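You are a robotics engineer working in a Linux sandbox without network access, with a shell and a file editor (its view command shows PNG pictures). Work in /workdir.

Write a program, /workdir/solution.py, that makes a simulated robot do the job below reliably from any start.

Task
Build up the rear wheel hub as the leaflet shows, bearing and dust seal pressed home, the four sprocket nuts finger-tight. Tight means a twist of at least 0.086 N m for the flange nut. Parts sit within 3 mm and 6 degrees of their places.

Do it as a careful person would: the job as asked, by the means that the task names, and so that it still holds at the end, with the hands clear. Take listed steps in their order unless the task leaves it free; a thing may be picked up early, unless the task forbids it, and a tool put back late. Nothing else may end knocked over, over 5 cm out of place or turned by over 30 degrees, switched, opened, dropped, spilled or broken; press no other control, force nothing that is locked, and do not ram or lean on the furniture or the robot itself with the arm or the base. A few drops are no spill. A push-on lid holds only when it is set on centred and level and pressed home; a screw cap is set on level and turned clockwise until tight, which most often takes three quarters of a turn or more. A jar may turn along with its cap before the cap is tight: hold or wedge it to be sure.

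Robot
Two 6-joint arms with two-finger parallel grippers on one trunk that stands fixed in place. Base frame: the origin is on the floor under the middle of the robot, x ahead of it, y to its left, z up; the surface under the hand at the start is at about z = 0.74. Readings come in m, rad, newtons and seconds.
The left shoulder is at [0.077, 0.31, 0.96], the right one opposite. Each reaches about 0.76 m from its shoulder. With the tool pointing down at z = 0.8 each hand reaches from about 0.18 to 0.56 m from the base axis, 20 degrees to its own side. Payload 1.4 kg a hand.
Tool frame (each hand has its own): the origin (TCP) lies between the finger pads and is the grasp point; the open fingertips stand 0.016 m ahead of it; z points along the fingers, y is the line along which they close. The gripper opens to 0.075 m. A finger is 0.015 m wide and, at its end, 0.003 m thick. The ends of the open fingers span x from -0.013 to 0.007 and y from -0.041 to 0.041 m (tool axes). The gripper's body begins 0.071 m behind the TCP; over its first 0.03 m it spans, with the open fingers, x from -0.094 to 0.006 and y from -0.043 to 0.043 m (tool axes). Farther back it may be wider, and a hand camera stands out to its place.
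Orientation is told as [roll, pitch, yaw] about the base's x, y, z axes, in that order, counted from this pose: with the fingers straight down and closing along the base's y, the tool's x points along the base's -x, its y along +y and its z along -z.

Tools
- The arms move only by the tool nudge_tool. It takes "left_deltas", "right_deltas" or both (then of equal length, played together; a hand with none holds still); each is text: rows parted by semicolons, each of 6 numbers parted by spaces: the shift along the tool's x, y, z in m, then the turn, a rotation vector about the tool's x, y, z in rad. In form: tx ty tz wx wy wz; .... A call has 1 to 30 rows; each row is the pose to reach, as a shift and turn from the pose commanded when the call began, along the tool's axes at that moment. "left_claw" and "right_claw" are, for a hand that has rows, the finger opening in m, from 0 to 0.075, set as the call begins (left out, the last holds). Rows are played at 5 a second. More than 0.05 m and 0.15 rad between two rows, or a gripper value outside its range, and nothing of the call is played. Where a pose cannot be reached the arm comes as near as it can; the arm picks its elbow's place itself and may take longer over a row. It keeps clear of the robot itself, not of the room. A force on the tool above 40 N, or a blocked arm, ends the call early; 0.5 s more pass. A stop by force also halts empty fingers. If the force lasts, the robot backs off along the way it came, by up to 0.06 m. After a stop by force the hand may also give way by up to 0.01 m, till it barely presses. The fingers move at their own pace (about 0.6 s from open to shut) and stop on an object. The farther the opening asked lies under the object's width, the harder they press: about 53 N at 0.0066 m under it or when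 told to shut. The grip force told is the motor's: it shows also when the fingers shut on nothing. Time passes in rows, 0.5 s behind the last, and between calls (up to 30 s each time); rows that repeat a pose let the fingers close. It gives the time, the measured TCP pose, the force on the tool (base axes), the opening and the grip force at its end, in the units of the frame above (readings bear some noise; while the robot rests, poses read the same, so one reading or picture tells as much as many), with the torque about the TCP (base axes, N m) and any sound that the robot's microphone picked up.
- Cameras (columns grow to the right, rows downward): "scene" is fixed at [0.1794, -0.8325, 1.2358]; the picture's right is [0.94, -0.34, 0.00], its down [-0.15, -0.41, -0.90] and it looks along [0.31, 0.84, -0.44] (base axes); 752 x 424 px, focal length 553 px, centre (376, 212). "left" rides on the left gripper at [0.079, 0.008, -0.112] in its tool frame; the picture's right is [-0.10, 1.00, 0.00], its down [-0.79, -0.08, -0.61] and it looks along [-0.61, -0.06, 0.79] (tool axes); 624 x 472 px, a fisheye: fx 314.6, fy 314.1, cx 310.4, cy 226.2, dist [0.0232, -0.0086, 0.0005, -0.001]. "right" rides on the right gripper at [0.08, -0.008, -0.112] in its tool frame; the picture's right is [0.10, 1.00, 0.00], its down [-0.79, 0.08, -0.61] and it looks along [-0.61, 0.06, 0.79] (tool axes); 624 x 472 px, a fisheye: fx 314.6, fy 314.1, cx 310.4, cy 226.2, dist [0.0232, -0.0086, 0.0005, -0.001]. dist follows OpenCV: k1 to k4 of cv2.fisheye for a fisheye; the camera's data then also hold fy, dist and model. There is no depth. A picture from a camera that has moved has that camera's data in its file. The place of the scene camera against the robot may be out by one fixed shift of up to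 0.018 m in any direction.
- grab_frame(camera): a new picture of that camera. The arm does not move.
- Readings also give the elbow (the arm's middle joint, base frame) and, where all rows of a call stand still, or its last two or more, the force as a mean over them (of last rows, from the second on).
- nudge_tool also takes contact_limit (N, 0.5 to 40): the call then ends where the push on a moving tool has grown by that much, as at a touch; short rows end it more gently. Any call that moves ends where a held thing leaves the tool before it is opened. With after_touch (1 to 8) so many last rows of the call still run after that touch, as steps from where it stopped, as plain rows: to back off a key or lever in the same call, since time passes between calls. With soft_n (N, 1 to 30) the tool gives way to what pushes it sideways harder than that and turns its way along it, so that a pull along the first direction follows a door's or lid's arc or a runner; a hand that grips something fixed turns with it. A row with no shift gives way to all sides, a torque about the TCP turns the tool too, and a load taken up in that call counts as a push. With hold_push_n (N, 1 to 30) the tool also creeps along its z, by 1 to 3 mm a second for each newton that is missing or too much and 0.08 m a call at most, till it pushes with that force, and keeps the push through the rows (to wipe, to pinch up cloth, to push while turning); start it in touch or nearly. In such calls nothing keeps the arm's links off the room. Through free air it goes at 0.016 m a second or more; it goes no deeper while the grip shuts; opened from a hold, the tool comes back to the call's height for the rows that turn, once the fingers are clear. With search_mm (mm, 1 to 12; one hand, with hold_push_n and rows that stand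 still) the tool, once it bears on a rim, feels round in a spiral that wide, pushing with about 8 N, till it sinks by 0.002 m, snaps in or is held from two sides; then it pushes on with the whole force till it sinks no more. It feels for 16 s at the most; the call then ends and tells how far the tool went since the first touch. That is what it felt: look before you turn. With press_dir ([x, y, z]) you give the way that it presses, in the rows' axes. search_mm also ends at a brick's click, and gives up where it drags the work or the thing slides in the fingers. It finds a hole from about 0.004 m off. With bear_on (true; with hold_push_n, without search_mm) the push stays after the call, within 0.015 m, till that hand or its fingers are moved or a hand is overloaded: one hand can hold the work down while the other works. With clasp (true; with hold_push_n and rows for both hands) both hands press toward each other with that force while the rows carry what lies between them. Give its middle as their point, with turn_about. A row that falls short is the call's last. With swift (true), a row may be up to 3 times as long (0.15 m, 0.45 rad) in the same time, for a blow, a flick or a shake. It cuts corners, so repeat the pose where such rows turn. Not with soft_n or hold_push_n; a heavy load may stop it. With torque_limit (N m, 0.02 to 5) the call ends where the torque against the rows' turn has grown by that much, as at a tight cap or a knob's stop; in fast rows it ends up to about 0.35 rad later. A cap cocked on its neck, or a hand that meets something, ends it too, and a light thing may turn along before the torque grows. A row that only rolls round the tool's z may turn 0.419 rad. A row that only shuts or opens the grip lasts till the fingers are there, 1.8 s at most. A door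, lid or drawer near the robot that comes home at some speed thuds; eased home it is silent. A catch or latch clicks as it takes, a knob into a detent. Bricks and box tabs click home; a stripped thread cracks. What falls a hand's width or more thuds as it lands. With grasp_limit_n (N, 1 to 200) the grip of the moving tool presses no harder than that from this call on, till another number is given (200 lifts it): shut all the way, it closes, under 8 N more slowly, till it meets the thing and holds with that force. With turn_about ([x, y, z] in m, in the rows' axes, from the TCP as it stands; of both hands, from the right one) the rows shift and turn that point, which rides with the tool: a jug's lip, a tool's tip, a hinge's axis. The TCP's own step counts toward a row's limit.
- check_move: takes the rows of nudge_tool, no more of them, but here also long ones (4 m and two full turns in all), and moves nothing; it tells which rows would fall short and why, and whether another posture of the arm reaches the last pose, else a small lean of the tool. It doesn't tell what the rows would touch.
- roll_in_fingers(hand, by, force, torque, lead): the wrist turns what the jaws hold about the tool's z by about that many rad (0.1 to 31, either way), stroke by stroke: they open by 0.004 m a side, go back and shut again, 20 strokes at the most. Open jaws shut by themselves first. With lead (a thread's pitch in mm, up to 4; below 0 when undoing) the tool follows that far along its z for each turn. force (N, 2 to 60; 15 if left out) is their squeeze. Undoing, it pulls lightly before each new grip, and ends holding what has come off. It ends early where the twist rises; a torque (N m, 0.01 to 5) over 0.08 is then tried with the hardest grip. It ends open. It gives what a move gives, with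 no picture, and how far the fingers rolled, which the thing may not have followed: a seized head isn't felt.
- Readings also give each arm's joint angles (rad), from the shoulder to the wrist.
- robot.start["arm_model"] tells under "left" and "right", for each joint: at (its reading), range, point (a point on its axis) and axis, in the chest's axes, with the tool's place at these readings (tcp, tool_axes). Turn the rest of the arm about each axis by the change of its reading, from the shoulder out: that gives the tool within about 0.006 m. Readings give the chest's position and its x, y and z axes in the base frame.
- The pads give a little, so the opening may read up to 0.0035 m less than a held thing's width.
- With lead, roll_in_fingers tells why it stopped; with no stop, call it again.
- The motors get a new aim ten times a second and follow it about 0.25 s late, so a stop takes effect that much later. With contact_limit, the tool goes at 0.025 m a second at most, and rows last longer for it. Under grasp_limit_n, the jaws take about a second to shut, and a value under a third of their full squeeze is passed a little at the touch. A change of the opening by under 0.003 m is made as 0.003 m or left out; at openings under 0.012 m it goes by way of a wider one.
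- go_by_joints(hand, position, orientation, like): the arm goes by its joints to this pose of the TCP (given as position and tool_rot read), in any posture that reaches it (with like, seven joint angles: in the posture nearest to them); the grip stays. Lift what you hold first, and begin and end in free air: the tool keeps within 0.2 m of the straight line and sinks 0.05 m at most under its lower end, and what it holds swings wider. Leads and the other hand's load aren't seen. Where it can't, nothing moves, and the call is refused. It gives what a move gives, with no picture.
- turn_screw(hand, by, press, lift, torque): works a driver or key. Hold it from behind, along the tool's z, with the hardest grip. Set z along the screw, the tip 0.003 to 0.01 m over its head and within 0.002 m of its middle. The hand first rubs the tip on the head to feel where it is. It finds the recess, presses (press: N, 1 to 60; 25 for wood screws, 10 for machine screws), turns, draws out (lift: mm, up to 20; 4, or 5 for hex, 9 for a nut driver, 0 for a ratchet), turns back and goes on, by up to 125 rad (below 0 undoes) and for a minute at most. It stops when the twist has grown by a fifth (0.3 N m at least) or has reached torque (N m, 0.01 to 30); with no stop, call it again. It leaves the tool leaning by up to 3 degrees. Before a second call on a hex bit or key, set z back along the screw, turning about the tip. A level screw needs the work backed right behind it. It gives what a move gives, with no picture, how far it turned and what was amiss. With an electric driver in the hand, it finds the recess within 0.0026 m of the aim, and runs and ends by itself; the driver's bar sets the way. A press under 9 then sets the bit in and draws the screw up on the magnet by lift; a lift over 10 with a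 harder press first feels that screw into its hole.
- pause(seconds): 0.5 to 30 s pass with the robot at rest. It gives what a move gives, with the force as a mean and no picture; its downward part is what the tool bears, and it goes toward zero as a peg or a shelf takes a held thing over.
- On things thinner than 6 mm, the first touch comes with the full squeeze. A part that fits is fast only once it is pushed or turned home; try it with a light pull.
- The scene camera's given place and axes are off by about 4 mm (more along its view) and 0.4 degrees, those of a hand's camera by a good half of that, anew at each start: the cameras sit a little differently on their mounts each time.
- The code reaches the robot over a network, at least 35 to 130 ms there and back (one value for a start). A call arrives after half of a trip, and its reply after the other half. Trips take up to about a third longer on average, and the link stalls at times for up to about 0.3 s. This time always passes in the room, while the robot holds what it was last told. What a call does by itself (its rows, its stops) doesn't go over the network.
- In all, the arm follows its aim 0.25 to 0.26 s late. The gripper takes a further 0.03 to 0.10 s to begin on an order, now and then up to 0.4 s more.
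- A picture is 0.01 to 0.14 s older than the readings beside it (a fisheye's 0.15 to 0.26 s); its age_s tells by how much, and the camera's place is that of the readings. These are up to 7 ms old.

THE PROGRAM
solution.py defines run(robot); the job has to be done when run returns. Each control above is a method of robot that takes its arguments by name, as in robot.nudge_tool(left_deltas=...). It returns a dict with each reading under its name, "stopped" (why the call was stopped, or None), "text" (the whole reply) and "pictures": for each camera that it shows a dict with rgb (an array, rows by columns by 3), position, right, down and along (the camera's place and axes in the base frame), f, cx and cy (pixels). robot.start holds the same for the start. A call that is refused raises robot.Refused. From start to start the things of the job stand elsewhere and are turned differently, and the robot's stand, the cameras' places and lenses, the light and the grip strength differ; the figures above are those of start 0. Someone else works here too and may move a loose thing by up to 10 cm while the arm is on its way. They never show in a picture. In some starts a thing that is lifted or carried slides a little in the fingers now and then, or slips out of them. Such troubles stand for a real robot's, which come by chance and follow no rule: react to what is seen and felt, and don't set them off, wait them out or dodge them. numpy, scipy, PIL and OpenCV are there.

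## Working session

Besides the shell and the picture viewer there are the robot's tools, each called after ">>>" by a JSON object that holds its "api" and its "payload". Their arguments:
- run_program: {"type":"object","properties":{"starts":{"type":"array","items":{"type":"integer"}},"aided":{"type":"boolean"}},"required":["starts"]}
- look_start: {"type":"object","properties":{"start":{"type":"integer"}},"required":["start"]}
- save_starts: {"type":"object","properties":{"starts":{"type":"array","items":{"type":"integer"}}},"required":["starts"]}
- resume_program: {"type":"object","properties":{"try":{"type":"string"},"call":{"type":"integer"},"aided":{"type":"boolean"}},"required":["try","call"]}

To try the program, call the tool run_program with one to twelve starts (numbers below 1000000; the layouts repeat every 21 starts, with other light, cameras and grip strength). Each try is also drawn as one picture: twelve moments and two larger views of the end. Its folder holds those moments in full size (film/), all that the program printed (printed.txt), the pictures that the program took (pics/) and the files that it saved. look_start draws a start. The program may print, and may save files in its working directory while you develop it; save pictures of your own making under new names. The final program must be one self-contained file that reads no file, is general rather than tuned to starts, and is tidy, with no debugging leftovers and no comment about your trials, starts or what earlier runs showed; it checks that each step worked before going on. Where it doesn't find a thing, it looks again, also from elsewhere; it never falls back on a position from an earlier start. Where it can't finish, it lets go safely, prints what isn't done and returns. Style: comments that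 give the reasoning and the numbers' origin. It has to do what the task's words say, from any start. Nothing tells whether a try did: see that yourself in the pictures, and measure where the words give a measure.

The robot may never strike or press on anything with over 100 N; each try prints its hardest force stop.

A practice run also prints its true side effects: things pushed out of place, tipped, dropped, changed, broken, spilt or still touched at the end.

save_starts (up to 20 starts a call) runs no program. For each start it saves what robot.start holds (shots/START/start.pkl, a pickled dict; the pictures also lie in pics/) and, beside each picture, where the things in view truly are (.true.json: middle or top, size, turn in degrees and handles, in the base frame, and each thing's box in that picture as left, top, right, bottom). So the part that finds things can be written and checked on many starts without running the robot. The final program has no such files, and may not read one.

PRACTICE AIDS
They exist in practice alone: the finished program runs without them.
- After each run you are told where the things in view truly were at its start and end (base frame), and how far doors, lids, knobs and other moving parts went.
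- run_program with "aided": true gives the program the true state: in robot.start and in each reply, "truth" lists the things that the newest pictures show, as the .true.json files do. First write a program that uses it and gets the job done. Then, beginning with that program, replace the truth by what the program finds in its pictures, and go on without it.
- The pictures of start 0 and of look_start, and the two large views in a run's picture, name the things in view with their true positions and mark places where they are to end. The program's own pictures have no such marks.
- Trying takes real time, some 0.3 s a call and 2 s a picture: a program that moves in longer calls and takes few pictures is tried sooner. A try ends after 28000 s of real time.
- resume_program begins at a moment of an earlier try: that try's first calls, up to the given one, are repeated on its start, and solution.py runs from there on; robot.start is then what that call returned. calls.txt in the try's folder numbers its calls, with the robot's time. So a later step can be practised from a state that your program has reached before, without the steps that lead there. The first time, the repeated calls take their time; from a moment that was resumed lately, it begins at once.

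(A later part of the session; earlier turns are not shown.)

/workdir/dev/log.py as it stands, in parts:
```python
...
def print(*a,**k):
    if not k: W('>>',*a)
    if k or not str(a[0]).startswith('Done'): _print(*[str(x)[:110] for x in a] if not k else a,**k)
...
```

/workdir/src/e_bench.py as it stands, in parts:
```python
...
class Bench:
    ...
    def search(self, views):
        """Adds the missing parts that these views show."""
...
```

```bash
cd /workdir && cat src/d_arm.py; cat dev/log.py
```

```text
# ---------------------------------------------------------------- the arms

SHOULDERS = {"left": np.array([0.06, 0.3, 0.96]), "right": np.array([0.06, -0.3, 0.96])}
# From the arm's model: shoulder offset, upper arm, forearm (across, along), wrist, and the TCP
# along and beside the roll axis.
SHOULDER, UPPER, FORE, WRIST, REACH, ASIDE = 0.02, 0.264, (0.06, 0.245), 0.074, 0.1663, 0.044
FORE_LENGTH, FORE_ANGLE = np.hypot(*FORE), np.arctan2(*FORE)
# The elbow stays bent by 0.36 rad: nearer the stretch, the joints' friction reads as a force that stops the arm.
LIMITS = np.array([[-1.7, -0.6, FORE_ANGLE + 0.36, -1.5, -1.2, -2.0], [1.7, 1.9, 2.6, 1.5, 1.2, 2.0]])
STIFFNESS = np.array([80.0, 80.0, 80.0, 10.0, 10.0, 10.0])
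# What may be amiss with an arm, as standard deviations: the zero of each joint, the sag of
# three joints, the place and the tilt of its foot, and the camera's seat (shift, turn).
ERROR_SIZES = np.r_[np.array([1.5, 1.5, 1.5, 4, 2, 4, 0.4, 0.4, 0.6]) * DEG, [12 * MM] * 3, [0.7 * DEG] * 2,
                    np.array([1.5, 1.5, 3.5]) * MM, [0.25 * DEG] * 3]


def forward(joints):
    """The TCP's pose, from the shoulder, for one set of joint angles or a stack of them."""
    swing, upper, elbow, pitch, side, roll = np.moveaxis(joints, -1, 0)
    fore, wrist = upper + elbow - FORE_ANGLE, upper + elbow + pitch
    out = SHOULDER + UPPER * np.sin(upper) + FORE_LENGTH * np.sin(fore) + WRIST * np.sin(wrist)
    up = UPPER * np.cos(upper) + FORE_LENGTH * np.cos(fore) + WRIST * np.cos(wrist)
    axes = (Rotation.from_euler("ZYX", np.stack([swing, wrist, side], -1)) * Rotation.from_rotvec(roll[..., None] * UP)).as_matrix()
    pose = np.zeros(axes.shape[:-2] + (4, 4))
    pose[..., :3, :3], pose[..., 3, 3] = axes, 1
    pose[..., :3, 3] = np.stack([out * np.cos(swing), out * np.sin(swing), up], -1) + axes @ [ASIDE, 0, REACH]
    return pose


def backward(pose):
    """The joint angles, elbow up, for a pose from the shoulder; a stretched arm if it is too far."""
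    x, z = pose[..., :3, 0], pose[..., :3, 2]
    wrist = pose[..., :3, 3] - ASIDE * x - REACH * z
    swing = heading(wrist)
    ahead = np.stack([np.cos(swing), np.sin(swing), 0 * swing], -1)
    slope = np.arctan2(dot(z, ahead), z[..., 2]) % (2 * np.pi)
    out, up = dot(wrist, ahead) - SHOULDER - WRIST * np.sin(slope), wrist[..., 2] - WRIST * np.cos(slope)
    bend = np.arccos(np.clip((out ** 2 + up ** 2 - UPPER ** 2 - FORE_LENGTH ** 2) / (2 * UPPER * FORE_LENGTH), -1, 1))
    upper = np.arctan2(out, up) - np.arctan2(FORE_LENGTH * np.sin(bend), UPPER + FORE_LENGTH * np.cos(bend))
    level = np.cos(slope)[..., None] * ahead - np.sin(slope)[..., None] * UP
    side, roll = np.arcsin(dot(z, np.cross(ahead, UP))), np.arctan2(dot(np.cross(level, x), z), dot(level, x))
    return np.stack([swing, upper, bend + FORE_ANGLE, slope - upper - bend - FORE_ANGLE, side, roll], -1)


def joint_errors(joints, errors):
    """What the joints truly have over their readings: their zeros, and a sag with the links' weight."""
    upper, fore, wrist = np.moveaxis(np.sin(np.cumsum(joints[..., 1:4], -1) - [0, FORE_ANGLE, 0]), -1, 0)
    elbow, none = fore + 0.4 * wrist, 0 * wrist
    return errors[:6] + np.stack([none, errors[6] * (1.5 * upper + elbow), errors[7] * elbow, errors[8] * wrist, none, none], -1)


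def jacobian(joints):
    return offset(forward(joints), forward(joints + 1e-5 * np.eye(6))).T / 1e-5


class Arm:
    """One arm with its camera. Poses are true ones; joint angles are as the motors read them."""

    def __init__(self, robot, side, readings, hear):
        self.robot, self.side, self.readings, self.hear = robot, side, readings, hear
        self.errors = np.zeros(len(ERROR_SIZES))
        self.given_mount = inverse(self.read_pose()) @ camera_pose(robot.start["pictures"][side])
        self.aim, self.adrift = self.joints(), True

    # -- what the arm reads, and where it truly is

    def read_pose(self):
        axes = Rotation.from_euler("xyz", self.readings[self.side + "_tool_rot"]).as_matrix() @ DOWNWARD
        return rigid(axes, self.readings[self.side + "_position"])

    def joints(self, read=None):
        return backward(shift(*-SHOULDERS[self.side]) @ (self.read_pose() if read is None else read))

    def opening(self):
        return self.readings[self.side + "_grip_width"]

    def foot(self, errors):
        return shift(*SHOULDERS[self.side] + errors[9:12]) @ turn(*errors[12:14])

    def mount(self, errors=None):
        errors = self.errors if errors is None else errors
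        return self.given_mount @ shift(*errors[14:17]) @ turn(*errors[17:20])

    def true_pose(self, joints, errors=None):
        errors = self.errors if errors is None else errors
        return self.foot(errors) @ forward(joints + joint_errors(joints, errors))

    def pose(self):
        return self.true_pose(self.joints())

    def solve(self, pose):
        true = backward(inverse(self.foot(self.errors)) @ pose)
        return true - joint_errors(true - self.errors[:6], self.errors)

    def slack(self, pose):
        """How many radians the tightest joint has to spare at this pose; below 0 it is out of reach."""
        joints = self.solve(pose)
        # The elbow has to stay bent both as it is read and as it truly is.
        least = LIMITS[0] + [0, 0, max(-self.errors[2], 0), 0, 0, 0]
        return np.minimum(joints - least, LIMITS[1] - joints).min(axis=-1)

    def note(self, reply):
        """Takes in a reply's readings, and passes on its sounds."""
        self.readings.update(reply)
        for sound in re.findall(r"\b(snap|pop)\b", reply["text"]):
            self.hear(sound)

    # -- moving

    def play(self, path, claw=None, **options):
        """Commands a list of joint angles, one a row. Returns why the call stopped early, if it did."""
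        for first in range(0, len(path), 30):
            rows = np.array(path[first:first + 30])
            steps = offset(np.eye(4), inverse(forward(self.aim)) @ forward(rows))
            options[self.side + "_deltas"] = "; ".join(" ".join(f"{value:.5f}" for value in step) for step in steps)
            if claw is not None:
                options[self.side + "_claw"] = float(np.clip(claw, 0, 0.075))
            reply = self.robot.nudge_tool(**options)
            self.note(reply)
            self.adrift |= bool(reply["stopped"]) or "out of reach" in reply["text"]
            self.aim = self.joints() if "the measured one" in reply["text"] else rows[-1]
            if reply["stopped"]:
                return reply["stopped"]
        return None

    def anchor(self):
        """Rows count from the commanded pose, which is unsure after a stop. In free air, this sets it anew."""
        pose, joints = shift(*SHOULDERS[self.side]) @ forward(self.aim), self.readings[self.side + "_joint angles"]
        angles = Rotation.from_matrix(pose[:3, :3] @ DOWNWARD).as_euler("xyz")
        # If the pose is refused, the arm stays adrift and this is tried again at the next one.
        with contextlib.suppress(self.robot.Refused):
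            self.note(self.robot.go_by_joints(hand=self.side, position=pose[:3, 3].tolist(), orientation=angles.tolist(), like=list(joints)))
            self.adrift = False

    def rows_to(self, joints, pace=35 * MM, start=None):
        """Even steps of the joints, short enough for the limits of a row (0.05 m, 0.15 rad)."""
        start = self.aim if start is None else start
        for count in itertools.count(1):
            path = np.linspace(start, joints, count + 1)
            poses = forward(path)
            steps = offset(poses[:-1], poses[1:])
            if length(steps[:, :3]).max() <= pace and length(steps[:, 3:]).max() <= 0.14:
                return list(path[1:])

    def look(self):
        picture = self.robot.grab_frame(camera=self.side)["pictures"][self.side]
        return View(picture, self, self.joints(camera_pose(picture) @ inverse(self.given_mount)), self.opening())


class Calibration:
    """Finds both arms' errors from pictures of their own fingers and of parts that stand on the bench."""

    def __init__(self, arms):
        self.arms, self.sightings, self.finger_sightings, self.landmarks = arms, [], [], {}

    @staticmethod
    def whitener(fit, floor):
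        """Scales a pose's residual to unit variance; `floor` is what the model itself leaves unexplained."""
        return np.linalg.inv(np.linalg.cholesky(np.linalg.inv(fit.weight + np.diag(1 / spread(300, 300, 90, 90) ** 2)) + np.diag(floor ** 2)))

    def add(self, view, fit, part):
        self.landmarks.setdefault(part, np.r_[fit.pose[:2, 3], yaw_of(fit.pose)])
        self.sightings.append((view.arm, view.joints, view.to_camera @ fit.pose, self.whitener(fit, spread(0.7, 0.7, 0.15, 0.15)), part))

    def add_fingers(self, view):
        shape = fingers(view.opening)
        fit = view.fit(shape, view.slide(shape, view.tool, 12, past_hand=False), spread(4, 4, 0.3, 0.3), reach=5, past_hand=False)
        if fit.match > 0.6:
            self.finger_sightings.append((view.arm, view.tool, view.to_camera @ fit.pose, self.whitener(fit, spread(0.1, 0.1, 0.05, 0.05))))

    def residuals(self, values):
        count = len(ERROR_SIZES)
        poses = {part: upright((x, y, TABLE), yaw) for part, (x, y, yaw) in zip(self.landmarks, values[len(self.arms) * count:].reshape(-1, 3))}
        blocks = []
        for index, arm in enumerate(self.arms):
            errors = values[index * count:(index + 1) * count]
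            mount = arm.mount(errors)
            blocks += [white @ offset(tool, tool @ mount @ seen) for who, tool, seen, white in self.finger_sightings if who is arm]
            own = [sighting[1:] for sighting in self.sightings if sighting[0] is arm]
            if own:
                joints, seen, white, parts = zip(*own)
                miss = offset(np.array([poses[part] for part in parts]), arm.true_pose(np.array(joints), errors) @ mount @ np.array(seen))
                miss[:, 5] = wrapped(miss[:, 5], np.pi / 2)
                blocks += list(np.einsum("nij,nj->ni", white, miss))
        return np.array(blocks)

    def solve(self):
        values = np.concatenate([arm.errors for arm in self.arms] + list(self.landmarks.values()))
        prior = np.r_[np.tile(1 / ERROR_SIZES ** 2, len(self.arms)), np.zeros(3 * len(self.landmarks))]
        for count in range(4):
            miss = self.residuals(values)
            slopes = np.stack([(self.residuals(values + step) - miss).ravel() for step in 1e-6 * np.eye(len(values))], 1) / 1e-6
            # Once the estimate is near, a sighting that disagrees with the rest counts for less.
            weights = np.repeat(1 / (1 + (miss ** 2).sum(axis=1) / 25 * (count > 0)), 6)
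            values = values - np.linalg.solve(slopes.T @ (slopes * weights[:, None]) + np.diag(prior + 1),
                                              slopes.T @ (weights * miss.ravel()) + prior * values)
        for arm in self.arms:
            arm.errors, values = np.split(values, [len(ERROR_SIZES)])
        for part, (x, y, yaw) in zip(list(self.landmarks), values.reshape(-1, 3)):
            self.landmarks[part], part.pose = np.array([x, y, yaw]), upright((x, y, TABLE), yaw)
        return (miss ** 2).sum(axis=1)



# ---- development logger (never part of the final program)
import pickle, os, traceback, io
np.set_printoptions(precision=3,suppress=True,linewidth=200)
DEV=dict(n=0,t=0,truth=[],pic=0,step=0,job=None)
def W(*a):
    with open('log.txt','a') as f: print('#%d t%.0f'%(DEV['n'],DEV['t']),*a,file=f)
def tilt_of(pose): return np.arccos(np.clip(pose[2,2],-1,1))
def mm(v): return '['+' '.join('%.1f'%x for x in np.ravel(v)*1e3)+']'
def six(v): return '['+' '.join('%.1f'%x for x in v*([1e3]*3+[57.3]*3))+']'
def extra(r): return ' | '.join(l for l in r['text'].split('\n') if not l.startswith(('time','left_','right_','chest','stops so far')) and 'joints allow' not in l and l)
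class Spy:
    def __init__(s,robot): s.robot=robot; s.start=robot.start; s.Refused=robot.Refused
    def __getattr__(s,k):
        def f(**a):
            try: r=getattr(s.robot,k)(**a)
            except s.Refused as e: W('REFUSED',k,e); raise
            DEV['n']+=1; DEV['t']=r.get('time',DEV['t'])
            if k=='grab_frame': DEV['truth']=r.get('truth') or []
            elif extra(r) and 'go_by' not in k: W('  said:',extra(r)[:200])
            return r
        return f
def draw(view,items,name=None,half=None,size=400):
    pts=[]
    for shape,pose,*o in items:
        e=view.seen_edges(shape,pose,o[0] if o else ())
        if len(e)==0: continue
        _,px,n,_=view.trace(e,pose); m,c=view.nearest_edges(px,n,2); pts.append(np.c_[px,(abs(m)<.6)&(c>.5)])
    pts=np.vstack(pts) if pts else np.array([[312,230,0.]])
    c=(pts[:,:2].max(0)+pts[:,:2].min(0))/2; hw=half or max(45,np.ptp(pts[:,:2],axis=0).max()/2+15); sc=size/2/hw
    M=np.array([[sc,0,size/2-c[0]*sc],[0,sc,size/2-c[1]*sc]]); im=cv2.warpAffine(view.rgb[...,::-1].copy(),M,(size,size),flags=cv2.INTER_CUBIC)
    for u in pts: cv2.circle(im,tuple(int(v) for v in (u[:2]@M[:,:2].T+M[:,2])*16),14,(0,255,0) if u[2] else (0,0,255),-1,cv2.LINE_AA,4)
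    if name:
        os.makedirs('d',exist_ok=True); cv2.putText(im,name,(3,14),0,.5,(0,255,255),1); cv2.imwrite('d/'+name+'.jpg',im,[1,88])
    return im
class Pk(pickle.Pickler):
    def persistent_id(s,o):
        if isinstance(o,Spy): return 'robot'
        if isinstance(o,(Kind,Shape)):
            for k,v in globals().items():
                if v is o: return k
            for K in KINDS:
                for i,P in enumerate(K.postures):
                    if o is P or o is P.shape: return 'KINDS[%d].postures[%d]'%(KINDS.index(K),i)+('' if o is P else '.shape')
        if isinstance(o,type) and o.__name__=='Refused': return 'refused'
        if isinstance(o,type) and globals().get(o.__name__) is o and o.__name__ in('Job','Hand','Bench','Part','View','Fit','Arm','Calibration'): return o.__name__
def dump(name,o):
    with open(name,'wb') as f: Pk(f).dump(o)
def load(name,robot=None):
    class U(pickle.Unpickler):
        def persistent_load(s,k): return robot if k=='robot' else getattr(robot,'Refused',None) if k=='refused' else eval(k)
    return U(open(name,'rb')).load()
def keep(tag,view,**o):
    os.makedirs('k',exist_ok=True); v=View.__new__(View); v.__dict__={k:x for k,x in view.__dict__.items() if k not in('image','grain','colours','past_hand','arm')}
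    dump('k/%04d_%s.pkl'%(DEV['n'],tag),dict(view=v,truth=DEV['truth'],**o))
TN=dict(sprocket='chain')
def true_of(kind,near):
    L=[t for t in DEV['truth'] if TN.get(kind.name,kind.name) in t['name'] and not(kind.name=='sprocket' and 'carrier' in t['name'])]
    if L:
        t=min(L,key=lambda t:length(np.array(t['centre'][:2])-near[:2])); return np.array([*t['centre'][:2],t['foot_top_z'][0]]),t
    return None,None
def true_rel(part_kind,pose):
    J=DEV['job']; b,_=true_of(J.base.kind,J.base.pose[:3,3])
    if b is None: return ''
    p,t=true_of(part_kind,pose[:3,3]+b-J.base.pose[:3,3])
    return '' if p is None else 'TRUE-est %s h%.0f'%(mm((p-b)-(pose[:3,3]-J.base.pose[:3,3])),1e3*np.ptp(t['foot_top_z']))
def LOG(tag,*a):
    J=DEV['job']; name='%04d_%s'%(DEV['n'],tag)
    if tag in('ferry','drag','fetch','flip'):
        p=a[0]; W(tag,p.part.kind.name,p.hand.side,'lean %.2f cost %.2f'%(np.arccos(min(1,-p.grasp[2,2])),p.cost),mm(p.part.pose[:2,3]),'->',mm(p.goal[:2,3]))
    elif tag=='gauge':
        rel,held,view,hand=a; base=DEV['basefit']; W(tag,six(rel),'m %.2f %.2f'%(held.match,base.match),'w%.1f'%(hand.opening()*1e3),true_rel(hand.part.kind,held.pose))
        draw(view,[(hand.part.shape,held.pose,J.bench.around(J.base.pose)),(J.base.shape,J.base.pose,J.bench.around(J.base.pose,J.base)+[(hand.part.shape,held.pose)])],name); keep(tag,view,held=hand.part,fit=held,parts=J.bench.parts,base=J.base)
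    elif tag=='height':
        part,h,fit,view=a; W(tag,part.kind.name,'%.1f tilt %.1f m %.2f'%(h*1e3,tilt_of(inverse(J.base.pose)@fit.pose)/DEG,fit.match),true_rel(part.kind,fit.pose))
        draw(view,[(part.shape,fit.pose,J.bench.around(part.pose,part))],name); keep(tag,view,part=part,parts=J.bench.parts,base=J.base)
    elif tag=='identify':
        views,kinds,guess,fits,ev=a
        if len(kinds)>1 and max(f.match for f in fits.ravel())>.45:
            p,t=true_of(kinds[0],guess[:3,3]); W(tag,kinds[0].name,mm(guess[:2,3]),'->',np.argmax(ev),np.round(ev),[round(float(max(f.match for f in e)),2) for e in fits],'TRUE',t and (mm(p-guess[:3,3]),t.get('tilt'),'h%.0f'%(1e3*np.ptp(t['foot_top_z']))))
            best=fits[np.argmax(ev)]; v=J.bench.best_views(views,kinds[0],guess)[0]; draw(v,[(kinds[np.argmax(ev)].shape,best[0].pose)],name+'%d'%(guess[1,3]*1e3)); keep(tag+'%d'%(guess[1,3]*1e3),v,guess=guess,sort=kinds[0],parts=J.bench.parts)
    elif tag=='patch':
        if J.bench.dropped and a[2]>.35: W(tag,a[0],mm(a[1]),'s %.2f m %.2f'%a[2:])
    elif tag=='base':
        view,fit,others,held=a; d=offset(J.base.pose,fit.pose); DEV['basefit']=fit; _,T=true_of(J.base.kind,fit.pose[:3,3]); ye=wrapped(yaw_of(fit.pose)-T['yaw']*DEG,np.pi/2)/DEG if T else 0; abs(ye)>2.5 and W('  YAW ERROR %.1f'%ye)
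        if fit.match<.5 or (not held and (length(d[:3])>.004 or abs(d[5])>.02)): W('  base m %.2f'%fit.match,six(d)); draw(view,[(J.base.shape,fit.pose,others)],name); keep(tag,view,parts=J.bench.parts,base=J.base,others=others)
    elif tag=='sight':
        part,view,m,old=a; (m<.6 or length(offset(old,part.pose)[:3])>.0025) and W(tag,part.kind.name,'m %.2f moved'%m,six(offset(old,part.pose)),'z %.1f'%(1e3*(part.pose[2,3]-TABLE))); draw(view,[(part.shape,part.pose)],name)
    elif tag=='grip':
        hand,view,fit,grasp=a; W(tag,'w%.1f m %.2f'%(hand.opening()*1e3,fit.match),'off',six(offset(np.eye(4),grasp@hand.grip))); draw(view,[(hand.part.shape,fit.pose)],name)
    elif tag=='arrive':
        h,P=a
        with open('arrive.txt','a') as f: _print(DEV['n'],int(h.side=='left'),h.part.kind.weight if h.part else 0,h.arrivals,*np.r_[P[:3,3],offset(h.pose(),P),h.trim].round(5),file=f)
    elif tag=='held':
        hand,view,fit,guess=a
        if length(offset(guess,fit.pose)[:3])>.001 or fit.match<.55: W('  held m %.2f slid'%fit.match,six(offset(guess,fit.pose))); draw(view,[(hand.part.shape,fit.pose)],name)
    elif tag in('circle','press','stroke','miss'): W(tag,*[six(x) if isinstance(x,np.ndarray) else '%.4g'%x if isinstance(x,float) else x for x in a])
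    else: W(tag,*['%.4g'%x if isinstance(x,float) else x for x in a])
def upgrade(job):
    class F: start=pickle.load(open('/workdir/shots/0/start.pkl','rb')); Refused=Exception
    fresh=Job(F)
    for o,f in [(job,fresh),(job.bench,fresh.bench),*zip(job.hands,fresh.hands)]:
        for k,v in f.__dict__.items(): o.__dict__.setdefault(k,v)
_print=print
def print(*a,**k):
    if not k: W('>>',*a)
    if k or not str(a[0]).startswith('Done'): _print(*[str(x)[:110] for x in a] if not k else a,**k)
def run(robot):
    R=Spy(robot); cfg=eval(open('/workdir/dev/cfg.txt').read())
    if cfg.get('resume'):
        S=load(cfg['resume'],R); job=S['job']; DEV.update(n=S['n'],step=S['step']); job.refusal=R.Refused; upgrade(job); exec(cfg.get('fix',''))
    else: job=Job(R)
    DEV['job']=job; left=[s for s in job.steps()[DEV['step']:cfg.get('until')] if s[0] not in cfg.get('skip',())]
    try:
        while left and job.persevere(left[0][1]):
            print('Done:',left.pop(0)[0]); DEV['step']+=1
            r=job.hands[0].readings; r.pop('pictures',None); dump('ck%02d.pkl'%DEV['step'],dict(job=job,n=DEV['n'],step=DEV['step'])); W('CHECKPOINT',DEV['step'])
        job.persevere(job.withdraw)
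    except Exception: _print(traceback.format_exc()[-700:]); W(traceback.format_exc())
    print('Not done: '+left[0][0] if left else 'ALL DONE','t=%.0f'%DEV['t'])
_run=run
def run(robot):
    cfg=eval(open('/workdir/dev/cfg.txt').read())
    if not cfg.get('exp'): return _run(robot)
    R=Spy(robot)
    if cfg.get('resume'): S=load(cfg['resume'],R); job=S['job']; DEV.update(n=S['n'],step=S['step']); job.refusal=R.Refused; upgrade(job)
    else: job=Job(R)
    DEV['job']=job; g=dict(globals(),job=job,R=R); exec(open('/workdir/dev/'+cfg['exp']).read(),g)
```

```bash
cd /workdir && for s in 045_start48 045_start52 045_start58 045_start87 045_start43; do echo == $s; grep -n -B3 -A7 "pop" runs/$s/log.txt | cut -c1-130 | head -42; done; cat dev/y6.py; cat runs/047_start52/log.txt | cut -c1-140 | tail -50
```

```text
== 045_start48
450-#1063 t2124 press 4 False [0.8 0.2 -0.5 0.1 -0.3 0.0]
451-#1064 t2126 press 10 False [0.7 -0.1 -0.9 0.2 -0.4 -0.1]
452-#1065 t2127 press 16 False [0.8 -0.3 -1.4 0.2 -0.4 -0.1]
453:#1066 t2129   said: heard: snap, pop
454-#1066 t2129 press 22 False [0.8 -0.4 -2.7 0.2 -0.4 -0.1]
455-#1067 t2130 press 28 False [0.4 -0.8 -3.4 0.1 -0.4 -0.1]
456-#1068 t2131 press 34 False [-2.1 -2.3 -8.2 -0.2 0.0 -0.2]
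457-#1069 t2132   said: stopped in row 3 (right hand): the force on the tool passed its limit at 41 N (the readings are from after
458-#1069 t2132 press 38 False [-8.3 -5.7 1.7 -0.9 1.3 -0.2]
459-#1071 t2133 tips -1.222
460-#1077 t2140 height seal 1.7 tilt 1.0 m 0.55 TRUE-est [-0.0 0.4 -0.7] h8
== 045_start52
161-#461 t760 gauge [0.7 -0.4 38.4 -0.3 -0.2 1.2] m 0.58 0.61 w15.0 TRUE-est [0.4 0.5 1.0] h12
162-#466 t766 height nut 9.4 tilt 1.0 m 0.85 TRUE-est [0.5 1.4 -0.2] h12
163-#471 t783 stroke 1 0.008956 [-1.0 -0.2 -1.1 -0.4 0.3 -0.3]
164:#473 t794   said: heard: pop
165-#473 t794 stroke 2 0.00854 [0.2 0.2 -0.7 -0.4 0.5 -0.4]
166-#475 t804 stroke 3 0.008123 [-0.2 -0.2 -0.0 -0.1 0.4 -0.1]
167-#476 t804   base m 0.67 [1.9 -3.5 0.8 -0.7 0.4 -1.2]
168-#476 t804 height nut 7.8 tilt 1.2 m 0.84 TRUE-est [0.0 0.9 -0.9] h12
169-#478 t818 stroke 4 0.00734 [-0.3 -0.4 -0.8 -0.4 0.5 -0.2]
170-#480 t828 stroke 5 0.006924 [-0.4 0.5 -0.5 -0.4 0.5 -0.2]
171-#482 t838 stroke 6 0.006507 [-0.2 -0.2 -0.7 -0.4 0.5 -0.3]
--
345-#854 t1904 press 10 False [-1.6 -1.3 0.3 -0.2 0.2 -0.3]
346-#855 t1905 press 16 False [-1.8 -0.9 -1.5 0.1 0.5 -0.3]
347-#856 t1907 press 22 False [-2.3 -0.6 -3.0 0.4 0.7 -0.2]
348:#857 t1908   said: heard: snap, pop
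349-#857 t1908 press 28 False [-3.7 0.6 -6.1 0.8 1.1 -0.1]
350-#858 t1909   said: stopped in row 4 (left hand): the arm was blocked (hand on something outside); the commanded pose is now th
351-#858 t1909 press 34 False [0.0 -1.5 1.7 0.8 -0.7 0.0]
352-#860 t1910 tips 0.6481
353-#866 t1918 height seal 0.2 tilt 0.7 m 0.56 TRUE-est [-0.7 -0.0 0.8] h8
354-#871 t1927 press 4 False [-0.7 -0.5 1.5 -0.5 -0.0 -0.2]
355-#872 t1928 press 10 False [-1.6 -0.8 0.3 -0.5 0.1 -0.3]
== 045_start58
371-#938 t2037 press 10 False [-1.2 -0.6 -1.3 -1.6 -0.9 -0.4]
372-#939 t2039 press 16 False [-2.0 -0.5 -1.7 -2.2 -1.5 -0.7]
373-#940 t2040 press 22 False [-4.3 1.0 -3.7 -2.1 -1.4 -0.8]
374:#941 t2041   said: heard: pop
375-#941 t2041 press 28 False [-4.7 2.8 -7.7 -2.1 -1.4 -0.9]
376-#942 t2043 press 34 False [-5.3 3.6 -9.4 -2.0 -1.5 -1.3]
377-#943 t2044   said: stopped in row 2 (left hand): the force on the tool passed its limit at 44 N (the readings are from after t
378-#943 t2044 press 38 False [-1.3 6.0 2.7 -1.7 -3.4 -1.4]
379-#945 t2045 tips 0.05681
380-#951 t2052 height seal 2.5 tilt 0.9 m 0.58 TRUE-est [-0.9 -0.1 -0.5] h8
381-#955 t2060 press 4 False [0.1 -1.4 1.8 -0.2 0.2 -0.2]
== 045_start87
443-#1101 t2201 stroke 17 0.001797 [-0.0 0.1 0.4 -0.4 0.7 -0.2]
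444-#1103 t2211 stroke 18 0.001381 [0.5 0.1 -0.3 -0.2 0.7 -0.5]
445-#1104 t2211 height nut 1.4 tilt 1.9 m 0.77 TRUE-est [-1.0 -0.2 -0.3] h12
446:#1105 t2214   said: heard: pop | stopped in row 6 (right hand): the torque grew by the amount asked; the commanded pose is now
447-#1106 t2216 lag 0.025 0.01712 0.09
448-#1107 t2216 lag 0.05 0.02322 0.11
449-#1108 t2217 lag 0.075 0.03167 0.15
450-#1109 t2218 lag 0.1 0.03396 0.2
451-#1115 t2224   base m 0.66 [0.6 -0.2 -0.3 -0.1 -0.1 -1.2]
452-#1115 t2224 height nut 1.8 tilt 2.4 m 0.81 TRUE-est [-1.9 -0.4 -0.7] h12
453-#1115 t2224 >> Done: nut 4
== 045_start43
179-#465 t816 stroke 8 0.005336 [-0.4 -0.8 -0.3 -0.6 0.6 -0.5]
180-#467 t826 stroke 9 0.004919 [-0.7 0.0 -0.3 -0.7 0.3 -0.3]
181-#468 t826 height nut 4.6 tilt 1.3 m 0.83 TRUE-est [0.7 -0.2 -0.2] h12
182:#469 t834   said: heard: pop
183-#470 t838 stroke 10 0.004227 [-0.7 -0.1 0.5 -0.6 0.2 -0.5]
184-#472 t849 stroke 11 0.00381 [0.5 0.6 -0.4 -0.3 0.1 -0.3]
185-#474 t860 stroke 12 0.003394 [-0.5 0.2 -0.4 -0.7 0.5 -0.4]
186-#475 t860 height nut 3.3 tilt 1.7 m 0.87 TRUE-est [-0.3 0.1 -1.2] h12
187-#477 t874 stroke 13 0.00285 [0.8 -0.8 0.0 -0.6 0.3 -0.5]
188-#479 t884 stroke 14 0.002433 [-0.5 0.5 0.2 -0.6 0.3 -0.2]
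189-#481 t895 stroke 15 0.002017 [-0.8 0.7 0.0 -0.4 0.3 -0.3]
try:
    B=job.bench; car=job.base; hub=B.all(HUBS)[0]; bea=B.all(BEARINGS)[0]
    def tr(*names): return [(t['name'],t['foot_top_z'],t['yaw']) for t in DEV['truth'] if any(n in t['name'] for n in names)]
    hand=job.use(job.nearest_hand(car.pose[:2,3]))
    G=np.array([tool_pose((0,0,31.8*MM),y,0)@shift(z=-TIPS) for y in QUARTERS])
    g=G[hand.effort(car.pose@G,.065,.05,*job.fitted()).argmin()]
    job.visit(hand,g,SHUT)
    for p in list(B.parts):
        if p.fitted and p.kind in (NUTS,SPROCKETS,SEALS): B.parts.remove(p)
    CARRIERS.weight=11; CARRIERS.gripped=CROWN; car.fitted=False
    hand.take(car,g,.0516); print('taken',hand.opening())
    job.base=hub; job.site=hub.pose[:2,3]; job.rack=None; hand.rise(TABLE+.085)
    costs,goals=job.spots(car); costs=costs+10*(B.gaps(goals[:,:2,3])<.1)
    hand.set_down(goals[(costs+hand.effort(goals@inverse(hand.grip),.065,.02)).argmin()]); print('carrier off')
    top=shift(z=SEATS[BEARINGS].home*MM+BEARING.height); h,pose=job.pressing(top,.027,ALL_TURNS)
    job.visit(h,pose,SHUT); print(tr('bearing','seal','hub')); h.snapped=False
    job.press(h,pose,.027,(4,10,16,22,28,31)); print('bearing snapped again:',h.snapped)
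    job.visit(h,pose,SHUT); print(tr('bearing','seal','hub'))
    r=job.hands[0].readings; r.pop('pictures',None); dump('ck20.pkl',dict(job=job,n=DEV['n'],step=20)); W('CHECKPOINT',20)
    if B.all(COLLARS) and not B.all(SEALS):
        hub.fitted=False
        for p in B.parts: p.fitted=False
        car.fitted=True; job.base=car; car.level=TABLE
        h,pose=job.pressing(shift(z=30.3*MM),.02,ALL_TURNS); job.visit(h,pose,SHUT); print(tr('seal','carrier'))
        h.travel(shift(z=.02)@car.pose@pose,.008,rest=0); h.arrive(shift(z=.01)@car.pose@pose); h.arrive(car.pose@pose); h.work_jaws(.03,7); print('opening',h.opening(),h.readings[h.side+'_grip_force'])
        for z in (3,8,15,25,40):
            h.play(h.rows_to(h.solve(shift(z=z*MM)@car.pose@pose),.003)+[h.solve(shift(z=z*MM)@car.pose@pose)]*2); h.look(); print(z,mm(offset(car.pose@pose,h.pose())[:3]),h.opening(),tr('seal','carrier'))
except Exception: _print(traceback.format_exc()[-700:]); W(traceback.format_exc())
#895 t1963 miss [-0.1 -0.5 -0.7 -0.3 0.3 -0.4]
#897 t1965 grip w51.5 m 0.64 off [0.4 0.5 0.6 0.3 -0.5 -0.3]
#897 t1965 >> taken 0.0515
#907 t1981 >> carrier off
#910 t1984 >> [('rear wheel hub', [0.74, 0.802], 39.0), ('wheel bearing', [0.79, 0.802], -66.0), ('green dust seal', [0.77, 0.778], -40.0), 
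#915 t1992 press 4 False [-0.4 0.6 0.4 0.4 -0.1 -0.1]
#916 t1994 press 10 False [-0.1 0.0 -0.2 0.5 -0.1 -0.2]
#917 t1995   said: heard: snap
#917 t1995 press 16 True [-0.4 0.1 -0.7 0.4 -0.1 -0.2]
#919 t1996 tips 0.7997
#921 t2000 >> bearing snapped again: True
#924 t2003 >> [('rear wheel hub', [0.74, 0.802], 39.0), ('wheel bearing', [0.79, 0.802], -66.0), ('green dust seal', [0.77, 0.778], -40.0), 
#924 t2003 CHECKPOINT 20
#927 t2008 >> [('sprocket carrier', [0.74, 0.781], 180.0), ('green dust seal', [0.77, 0.778], -40.0)]
#932 t2021 >> opening 0.0103 0.1
#934 t2023 >> 3 [-1.1 -0.5 1.3] 0.0105 [('sprocket carrier', [0.74, 0.781], 180.0), ('green dust seal', [0.77, 0.778], -40.0)]
#936 t2024 >> 8 [-1.5 -0.6 1.6] 0.0105 [('sprocket carrier', [0.74, 0.781], 180.0), ('green dust seal', [0.77, 0.778], -40.0)]
#938 t2026 >> 15 [-2.0 -0.6 1.9] 0.0105 [('sprocket carrier', [0.74, 0.781], 180.0), ('green dust seal', [0.77, 0.778], -40.0)]
#940 t2028 >> 25 [-2.8 -0.7 2.7] 0.0105 [('sprocket carrier', [0.74, 0.782], 179.0), ('green dust seal', [0.77, 0.778], -40.0)]
#942 t2030 >> 40 [-4.5 -0.8 12.8] 0.0105 [('sprocket carrier', [0.749, 0.792], 179.0), ('green dust seal', [0.78, 0.789], -41.0)]
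```

```bash
cd /workdir && cat > /tmp/tab.py <<'E'
import re,glob
for d in sorted(glob.glob('runs/03[58]_start*')+glob.glob('runs/04[015]_start*')):
    try: L=open(d+'/log.txt').read().split('\n')
    except: continue
    step='start'; out=[]; last=None
    for i,l in enumerate(L):
        m=re.search(r'Done: (.*)',l)
        if m: step=m.group(1)
        m=re.search(r'heard: ([a-z, ]+)',l)
        if m and ('snap' in l or 'pop' in l):
            n=re.search(r'press (\d+) \w+ (\[.*\])',L[i+1])
            out.append('%s>%s%s'%(step,m.group(1).strip(),'@'+n.group(1) if n else ''))
    print(d[5:],' | '.join(out))
E
python /tmp/tab.py
```

```text
035_start10 distance tube>snap@22
035_start15 distance tube>snap@28 | nut 1>snap, pop@22
035_start6 distance tube>snap@16 | nut 1>snap@28
035_start7 distance tube>snap@22 | nut 1>snap, pop@28
035_start8 distance tube>snap@22 | nut 1>snap@22
035_start9 distance tube>snap@16 | nut 1>snap@16
038_start0 distance tube>snap@22 | nut 4>snap@22
038_start1 distance tube>snap@22 | nut 4>snap@16
038_start10 distance tube>snap@16 | nut 4>snap@16
038_start13 distance tube>snap@28 | nut 4>snap@28
038_start14 distance tube>snap@22 | nut 4>snap@10
038_start2 distance tube>snap@28 | nut 4>snap@10
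038_start3 distance tube>snap@28
038_start4 
040_start12 
040_start13 
040_start18 sprocket>snap@28
040_start2 sprocket>snap@16
040_start3 sprocket>snap@10
040_start4 sprocket>snap@16
040_start5 sprocket>snap@28
040_start6 sprocket>snap@28
041_start24 distance tube>snap@22
041_start26 distance tube>snap@28 | nut 4>snap@22
041_start27 
041_start28 distance tube>snap@22 | nut 4>snap@16
041_start29 distance tube>snap@22 | nut 4>snap@10
041_start30 distance tube>snap@28 | nut 4>snap@10
041_start32 distance tube>snap@28 | nut 4>snap@10
041_start33 distance tube>snap@22 | nut 4>snap, pop@22
041_start34 distance tube>snap@28 | nut 4>snap@28
041_start36 
041_start37 distance tube>snap@16
041_start38 distance tube>snap@28 | nut 4>snap@16
045_start42 distance tube>snap@28 | nut 4>snap@28
045_start43 distance tube>snap@16 | sprocket>pop | sprocket>snap | nut 4>snap@28
045_start44 distance tube>snap@22 | nut 4>snap@22
045_start46 distance tube>snap@16 | nut 4>snap@16
045_start48 distance tube>snap@16 | nut 4>snap, pop@22
045_start52 distance tube>snap@16 | sprocket>pop | sprocket>snap | nut 4>snap, pop@28
045_start56 distance tube>snap@22 | nut 4>snap@22
045_start57 distance tube>snap@28 | nut 4>snap@22
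045_start58 distance tube>snap@28 | nut 4>pop@28 | nut 4>snap@22
045_start60 distance tube>snap@22 | nut 4>snap@22
045_start61 distance tube>snap@28 | nut 4>snap@16
045_start87 distance tube>snap@22 | nut 3>pop | nut 4>snap@16
```

```bash
cd /workdir && cat src/b_shapes.py | sed -n 75,171p; cat shots/0/pics/000_scene.true.json 2>/dev/null | head -c 1500; ls shots/0 shots/0/pics
```

```text
def fingers(opening):
    """Both fingers in the tool's frame: wedges with a straight front and a slanting back."""
    half = opening / MM / 2
    corners = [(6, half + 2.9, 16), (6, half + 7.64, -10.7), (6, half + 15.2, -29)]
    edges = mirrored(line(*corners[:2]), line(*corners[1:]), line((-6.45, half, 16), (-37.3, half + 1.33, -19)),
                     line((4, half, 16), (-5.5, half, 16)), line((6, half + 0.5, 16), (6, half + 2, 16)))
    return Shape([edges], lambda x, y, z: np.zeros(x.shape, bool))


def hand(opening):
    """The fingers and the rail above them, a little oversize, as something that hides other things."""
    def solid(x, y, z):
        rise, out = 16 - z, abs(y) - opening / MM / 2
        thick = np.maximum(3.9 + 0.18 * rise, -2.4 + 0.42 * rise)
        finger = (rise > -0.7) & (x < 6.8) & (x > -7.5 - 0.95 * rise) & (out > -0.7) & (out < thick)
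        return finger | ((rise > 74) & (x < 7) & (abs(y) < 65))
    return Shape([line((0, 0, -60), (0, 0, 16))], solid)


def hub_solid(x, y, z):
    rib = (folded(x, y)[1] < 2.35) & rings(x, y, z, (19, 60, 0, 59.1))
    return rib | rings(x, y, z, (56.3, 60.5, 0, 62), (10, 60, 0, 37.8), (57, 72, 46.5, 50.3), (57, 72, 4, 8),
                       (18.9, 24, 0, 61.5), (10, 24, 0, 49.7))


HUB = Shape([arc(72, 50.3), arc(72, 46.5), arc(60.5, 62), arc(56.3, 62), arc(56.3, 37.8),
             arc(24, 61.5), arc(18.9, 61.5), arc(18.9, 49.7), arc(10, 49.7),
             repeated(4, mirrored(line((27, 2.6, 59.1), (54, 2.6, 59.1))))], hub_solid)

STUD = 45 / np.sqrt(2)
STUDS = [(STUD, STUD), (-STUD, STUD), (-STUD, -STUD), (STUD, -STUD)]


def carrier_solid(x, y, z):
    stud = rings(abs(x) - STUD, abs(y) - STUD, z, (-1, 4, 19, 40))
    return stud | rings(x, y, z, (5.9, 58, 18, 23.8), (20.1, 25.8, 19, 36.6), (5.9, 25, 19, 29.1))


CARRIER = Shape([arc(57.9, 23.8), arc(57.9, 18), arc(25.8, 36.6), arc(20.1, 36.6), arc(20.1, 29.1), arc(5.9, 29.1),
                 repeated(4, arc(2.9, 41, at=STUDS[0]))], carrier_solid, [(*at, 3.95, 24.5, 39.5) for at in STUDS])


def sprocket_solid(x, y, z):
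    x, y = folded(x, y)
    return rings(x, y, z, (26.4, 71, 0, 6)) & (np.hypot(x - 50, y) > 9.1) & (np.hypot(x - STUD, y - STUD) > 4.6)


SPROCKET = Shape([edge for z in (0, 6) for edge in (
    arc(26.4, z), repeated(4, arc(4.4, z, at=STUDS[0]), arc(8.9, z, at=(50, 0))))], sprocket_solid)

# The carrier with the sprocket on it, whose holes show the turn when nuts hide the studs.
CROWN = Shape([CARRIER.sharp, arc(26.4, 30.3), repeated(4, arc(8.9, 30.3, at=(50, 0)))],
              lambda x, y, z: carrier_solid(x, y, z) | sprocket_solid(x, y, z - 24.3), CARRIER.barrels)
# What is left to be seen of it once nuts and seal are on.
UNIT = Shape([arc(25.8, 36.6), arc(20.1, 36.6), arc(5.9, 29.1),
              repeated(4, arc(8.9, 30.3, at=(50, 0)), arc(4.1, 42.3, at=STUDS[0]))], CROWN.solid)

POCKET = 37.5                    # from the hub's axis to the middle of a damper in its pocket


def damper_shape(scale=1.0):
    """Two lobes on a thin bridge, curved about the axis of the hub that they fit; x runs through the slot."""
    inner, outer, slot, end, top = 24.7, 55.3, 4.55, 2.85, 22
    span = {r: (np.arcsin(slot / r), np.pi / 4 - np.arcsin(end / r)) for r in (inner, outer)}
    corner = lambda r, k, z: (r * np.cos(span[r][k]), r * np.sin(span[r][k]), z)
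    edges = [line(corner(inner, 0, top), corner(outer, 0, top))]
    for z in (0, top):
        edges += [arc(inner, z, *span[inner]), arc(outer, z, *span[outer]), line(corner(inner, 1, z), corner(outer, 1, z))]
    edges += [line(corner(r, k, 3), corner(r, k, top)) for r in span for k in (0, 1)]

    def solid(x, y, z):
        x = x + POCKET
        return rings(x, y, z, (inner, outer, 0, top)) & ((x - abs(y)) / np.sqrt(2) > end + 0.3) & ((abs(y) > slot + 0.3) | (z < 2))
    middle = np.array([0, 0, top / 2, 0, 0, 0])
    return Shape([(mirrored(*edges) - [POCKET, 0, 0, 0, 0, 0] - middle) * scale + middle],
                 lambda x, y, z: solid(x / scale, y / scale, (z - top / 2) / scale + top / 2))


def bush(inner, outer, top, *marks):
    """A plain ring; `marks` are the radii of further circles on its top."""
    return Shape([arc(r, z) for r in (inner, outer) for z in (0, top)] + [arc(r, top) for r in marks],
                 lambda x, y, z: rings(x, y, z, (inner, outer, 0, top)), [(0, 0, outer, 0, top)])


def nut_solid(x, y, z):
    flat = np.hypot(x, y) * np.cos(wrapped(np.arctan2(y, x), np.pi / 3))
    return ((flat < 6.25) & rings(x, y, z, (4.1, 9, 0, 12))) | rings(x, y, z, (4.1, 8.6, 0, 1.2))


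DAMPER = damper_shape()
TUBE = bush(5.85, 9.45, 33.6)
BEARING = bush(5.85, 18.3, 12, 8.95, 15.25)
SEAL = bush(11.8, 19.6, 6.5)
COLLAR = bush(5.95, 11.2, 22)
NUT = Shape([arc(4.1, 12), arc(4.1, 0), arc(8.6, 0.5),
             repeated(6, line((6.5, -3, 12), (6.5, 3, 12)), line((6.5, 3.75, 3), (6.5, 3.75, 11)))], nut_solid)

{"time_s": 0.0, "things": [{"name": "rear wheel hub", "centre": [0.508, -0.075, 0.771], "size": [0.144, 0.144, 0.062], "yaw": -90.0, "tilt": 0, "foot_top_z": [0.74, 0.802], "box": [363, 210, 448, 276]}, {"name": "black distance tube", "centre": [0.596, 0.179, 0.757], "size": [0.019, 0.018, 0.034], "yaw": 103.0, "tilt": 0, "foot_top_z": [0.74, 0.774], "box": [393, 178, 402, 195]}, {"name": "rubber damper", "centre": [0.36, -0.022, 0.751], "size": [0.035, 0.074, 0.022], "yaw": 45.0, "tilt": 0, "foot_top_z": [0.74, 0.762], "box": [298, 240, 335, 264]}, {"name": "rubber damper", "centre": [0.44, 0.303, 0.751], "size": [0.035, 0.074, 0.022], "yaw": -37.0, "tilt": 0, "foot_top_z": [0.74, 0.762], "box": [303, 168, 322, 189]}, {"name": "rubber damper", "centre": [0.588, 0.266, 0.751], "size": [0.035, 0.074, 0.022], "yaw": -96.0, "tilt": 0, "foot_top_z": [0.74, 0.762], "box": [364, 168, 395, 183]}, {"name": "rubber damper", "centre": [0.492, 0.192, 0.751], "size": [0.035, 0.074, 0.022], "yaw": 77.0, "tilt": 0, "foot_top_z": [0.74, 0.762], "box": [332, 186, 367, 202]}, {"name": "sprocket carrier", "centre": [0.383, -0.255, 0.761], "size": [0.116, 0.116, 0.041], "yaw": -160.0, "tilt": 0, "foot_top_z": [0.74, 0.781], "box": [330, 290, 414, 358]}, {"name": "chain sprocket", "centre": [0.574, -0.279, 0.752], "size": [0.148, 0.148, 0.006], "yaw": -68.0, "tilt": 0, "foot_top_z": [0.749, 0.755], "box": [449, 279, 556, 344]}, {"name": "silver axle collar", "centre": [0.619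, -0.077, 0.751], "sishots/0:
pics
start.pkl

shots/0/pics:
000_left.json
000_left.png
000_left.true.json
000_right.json
000_right.png
000_right.true.json
000_scene.json
000_scene.png
000_scene.true.json
```

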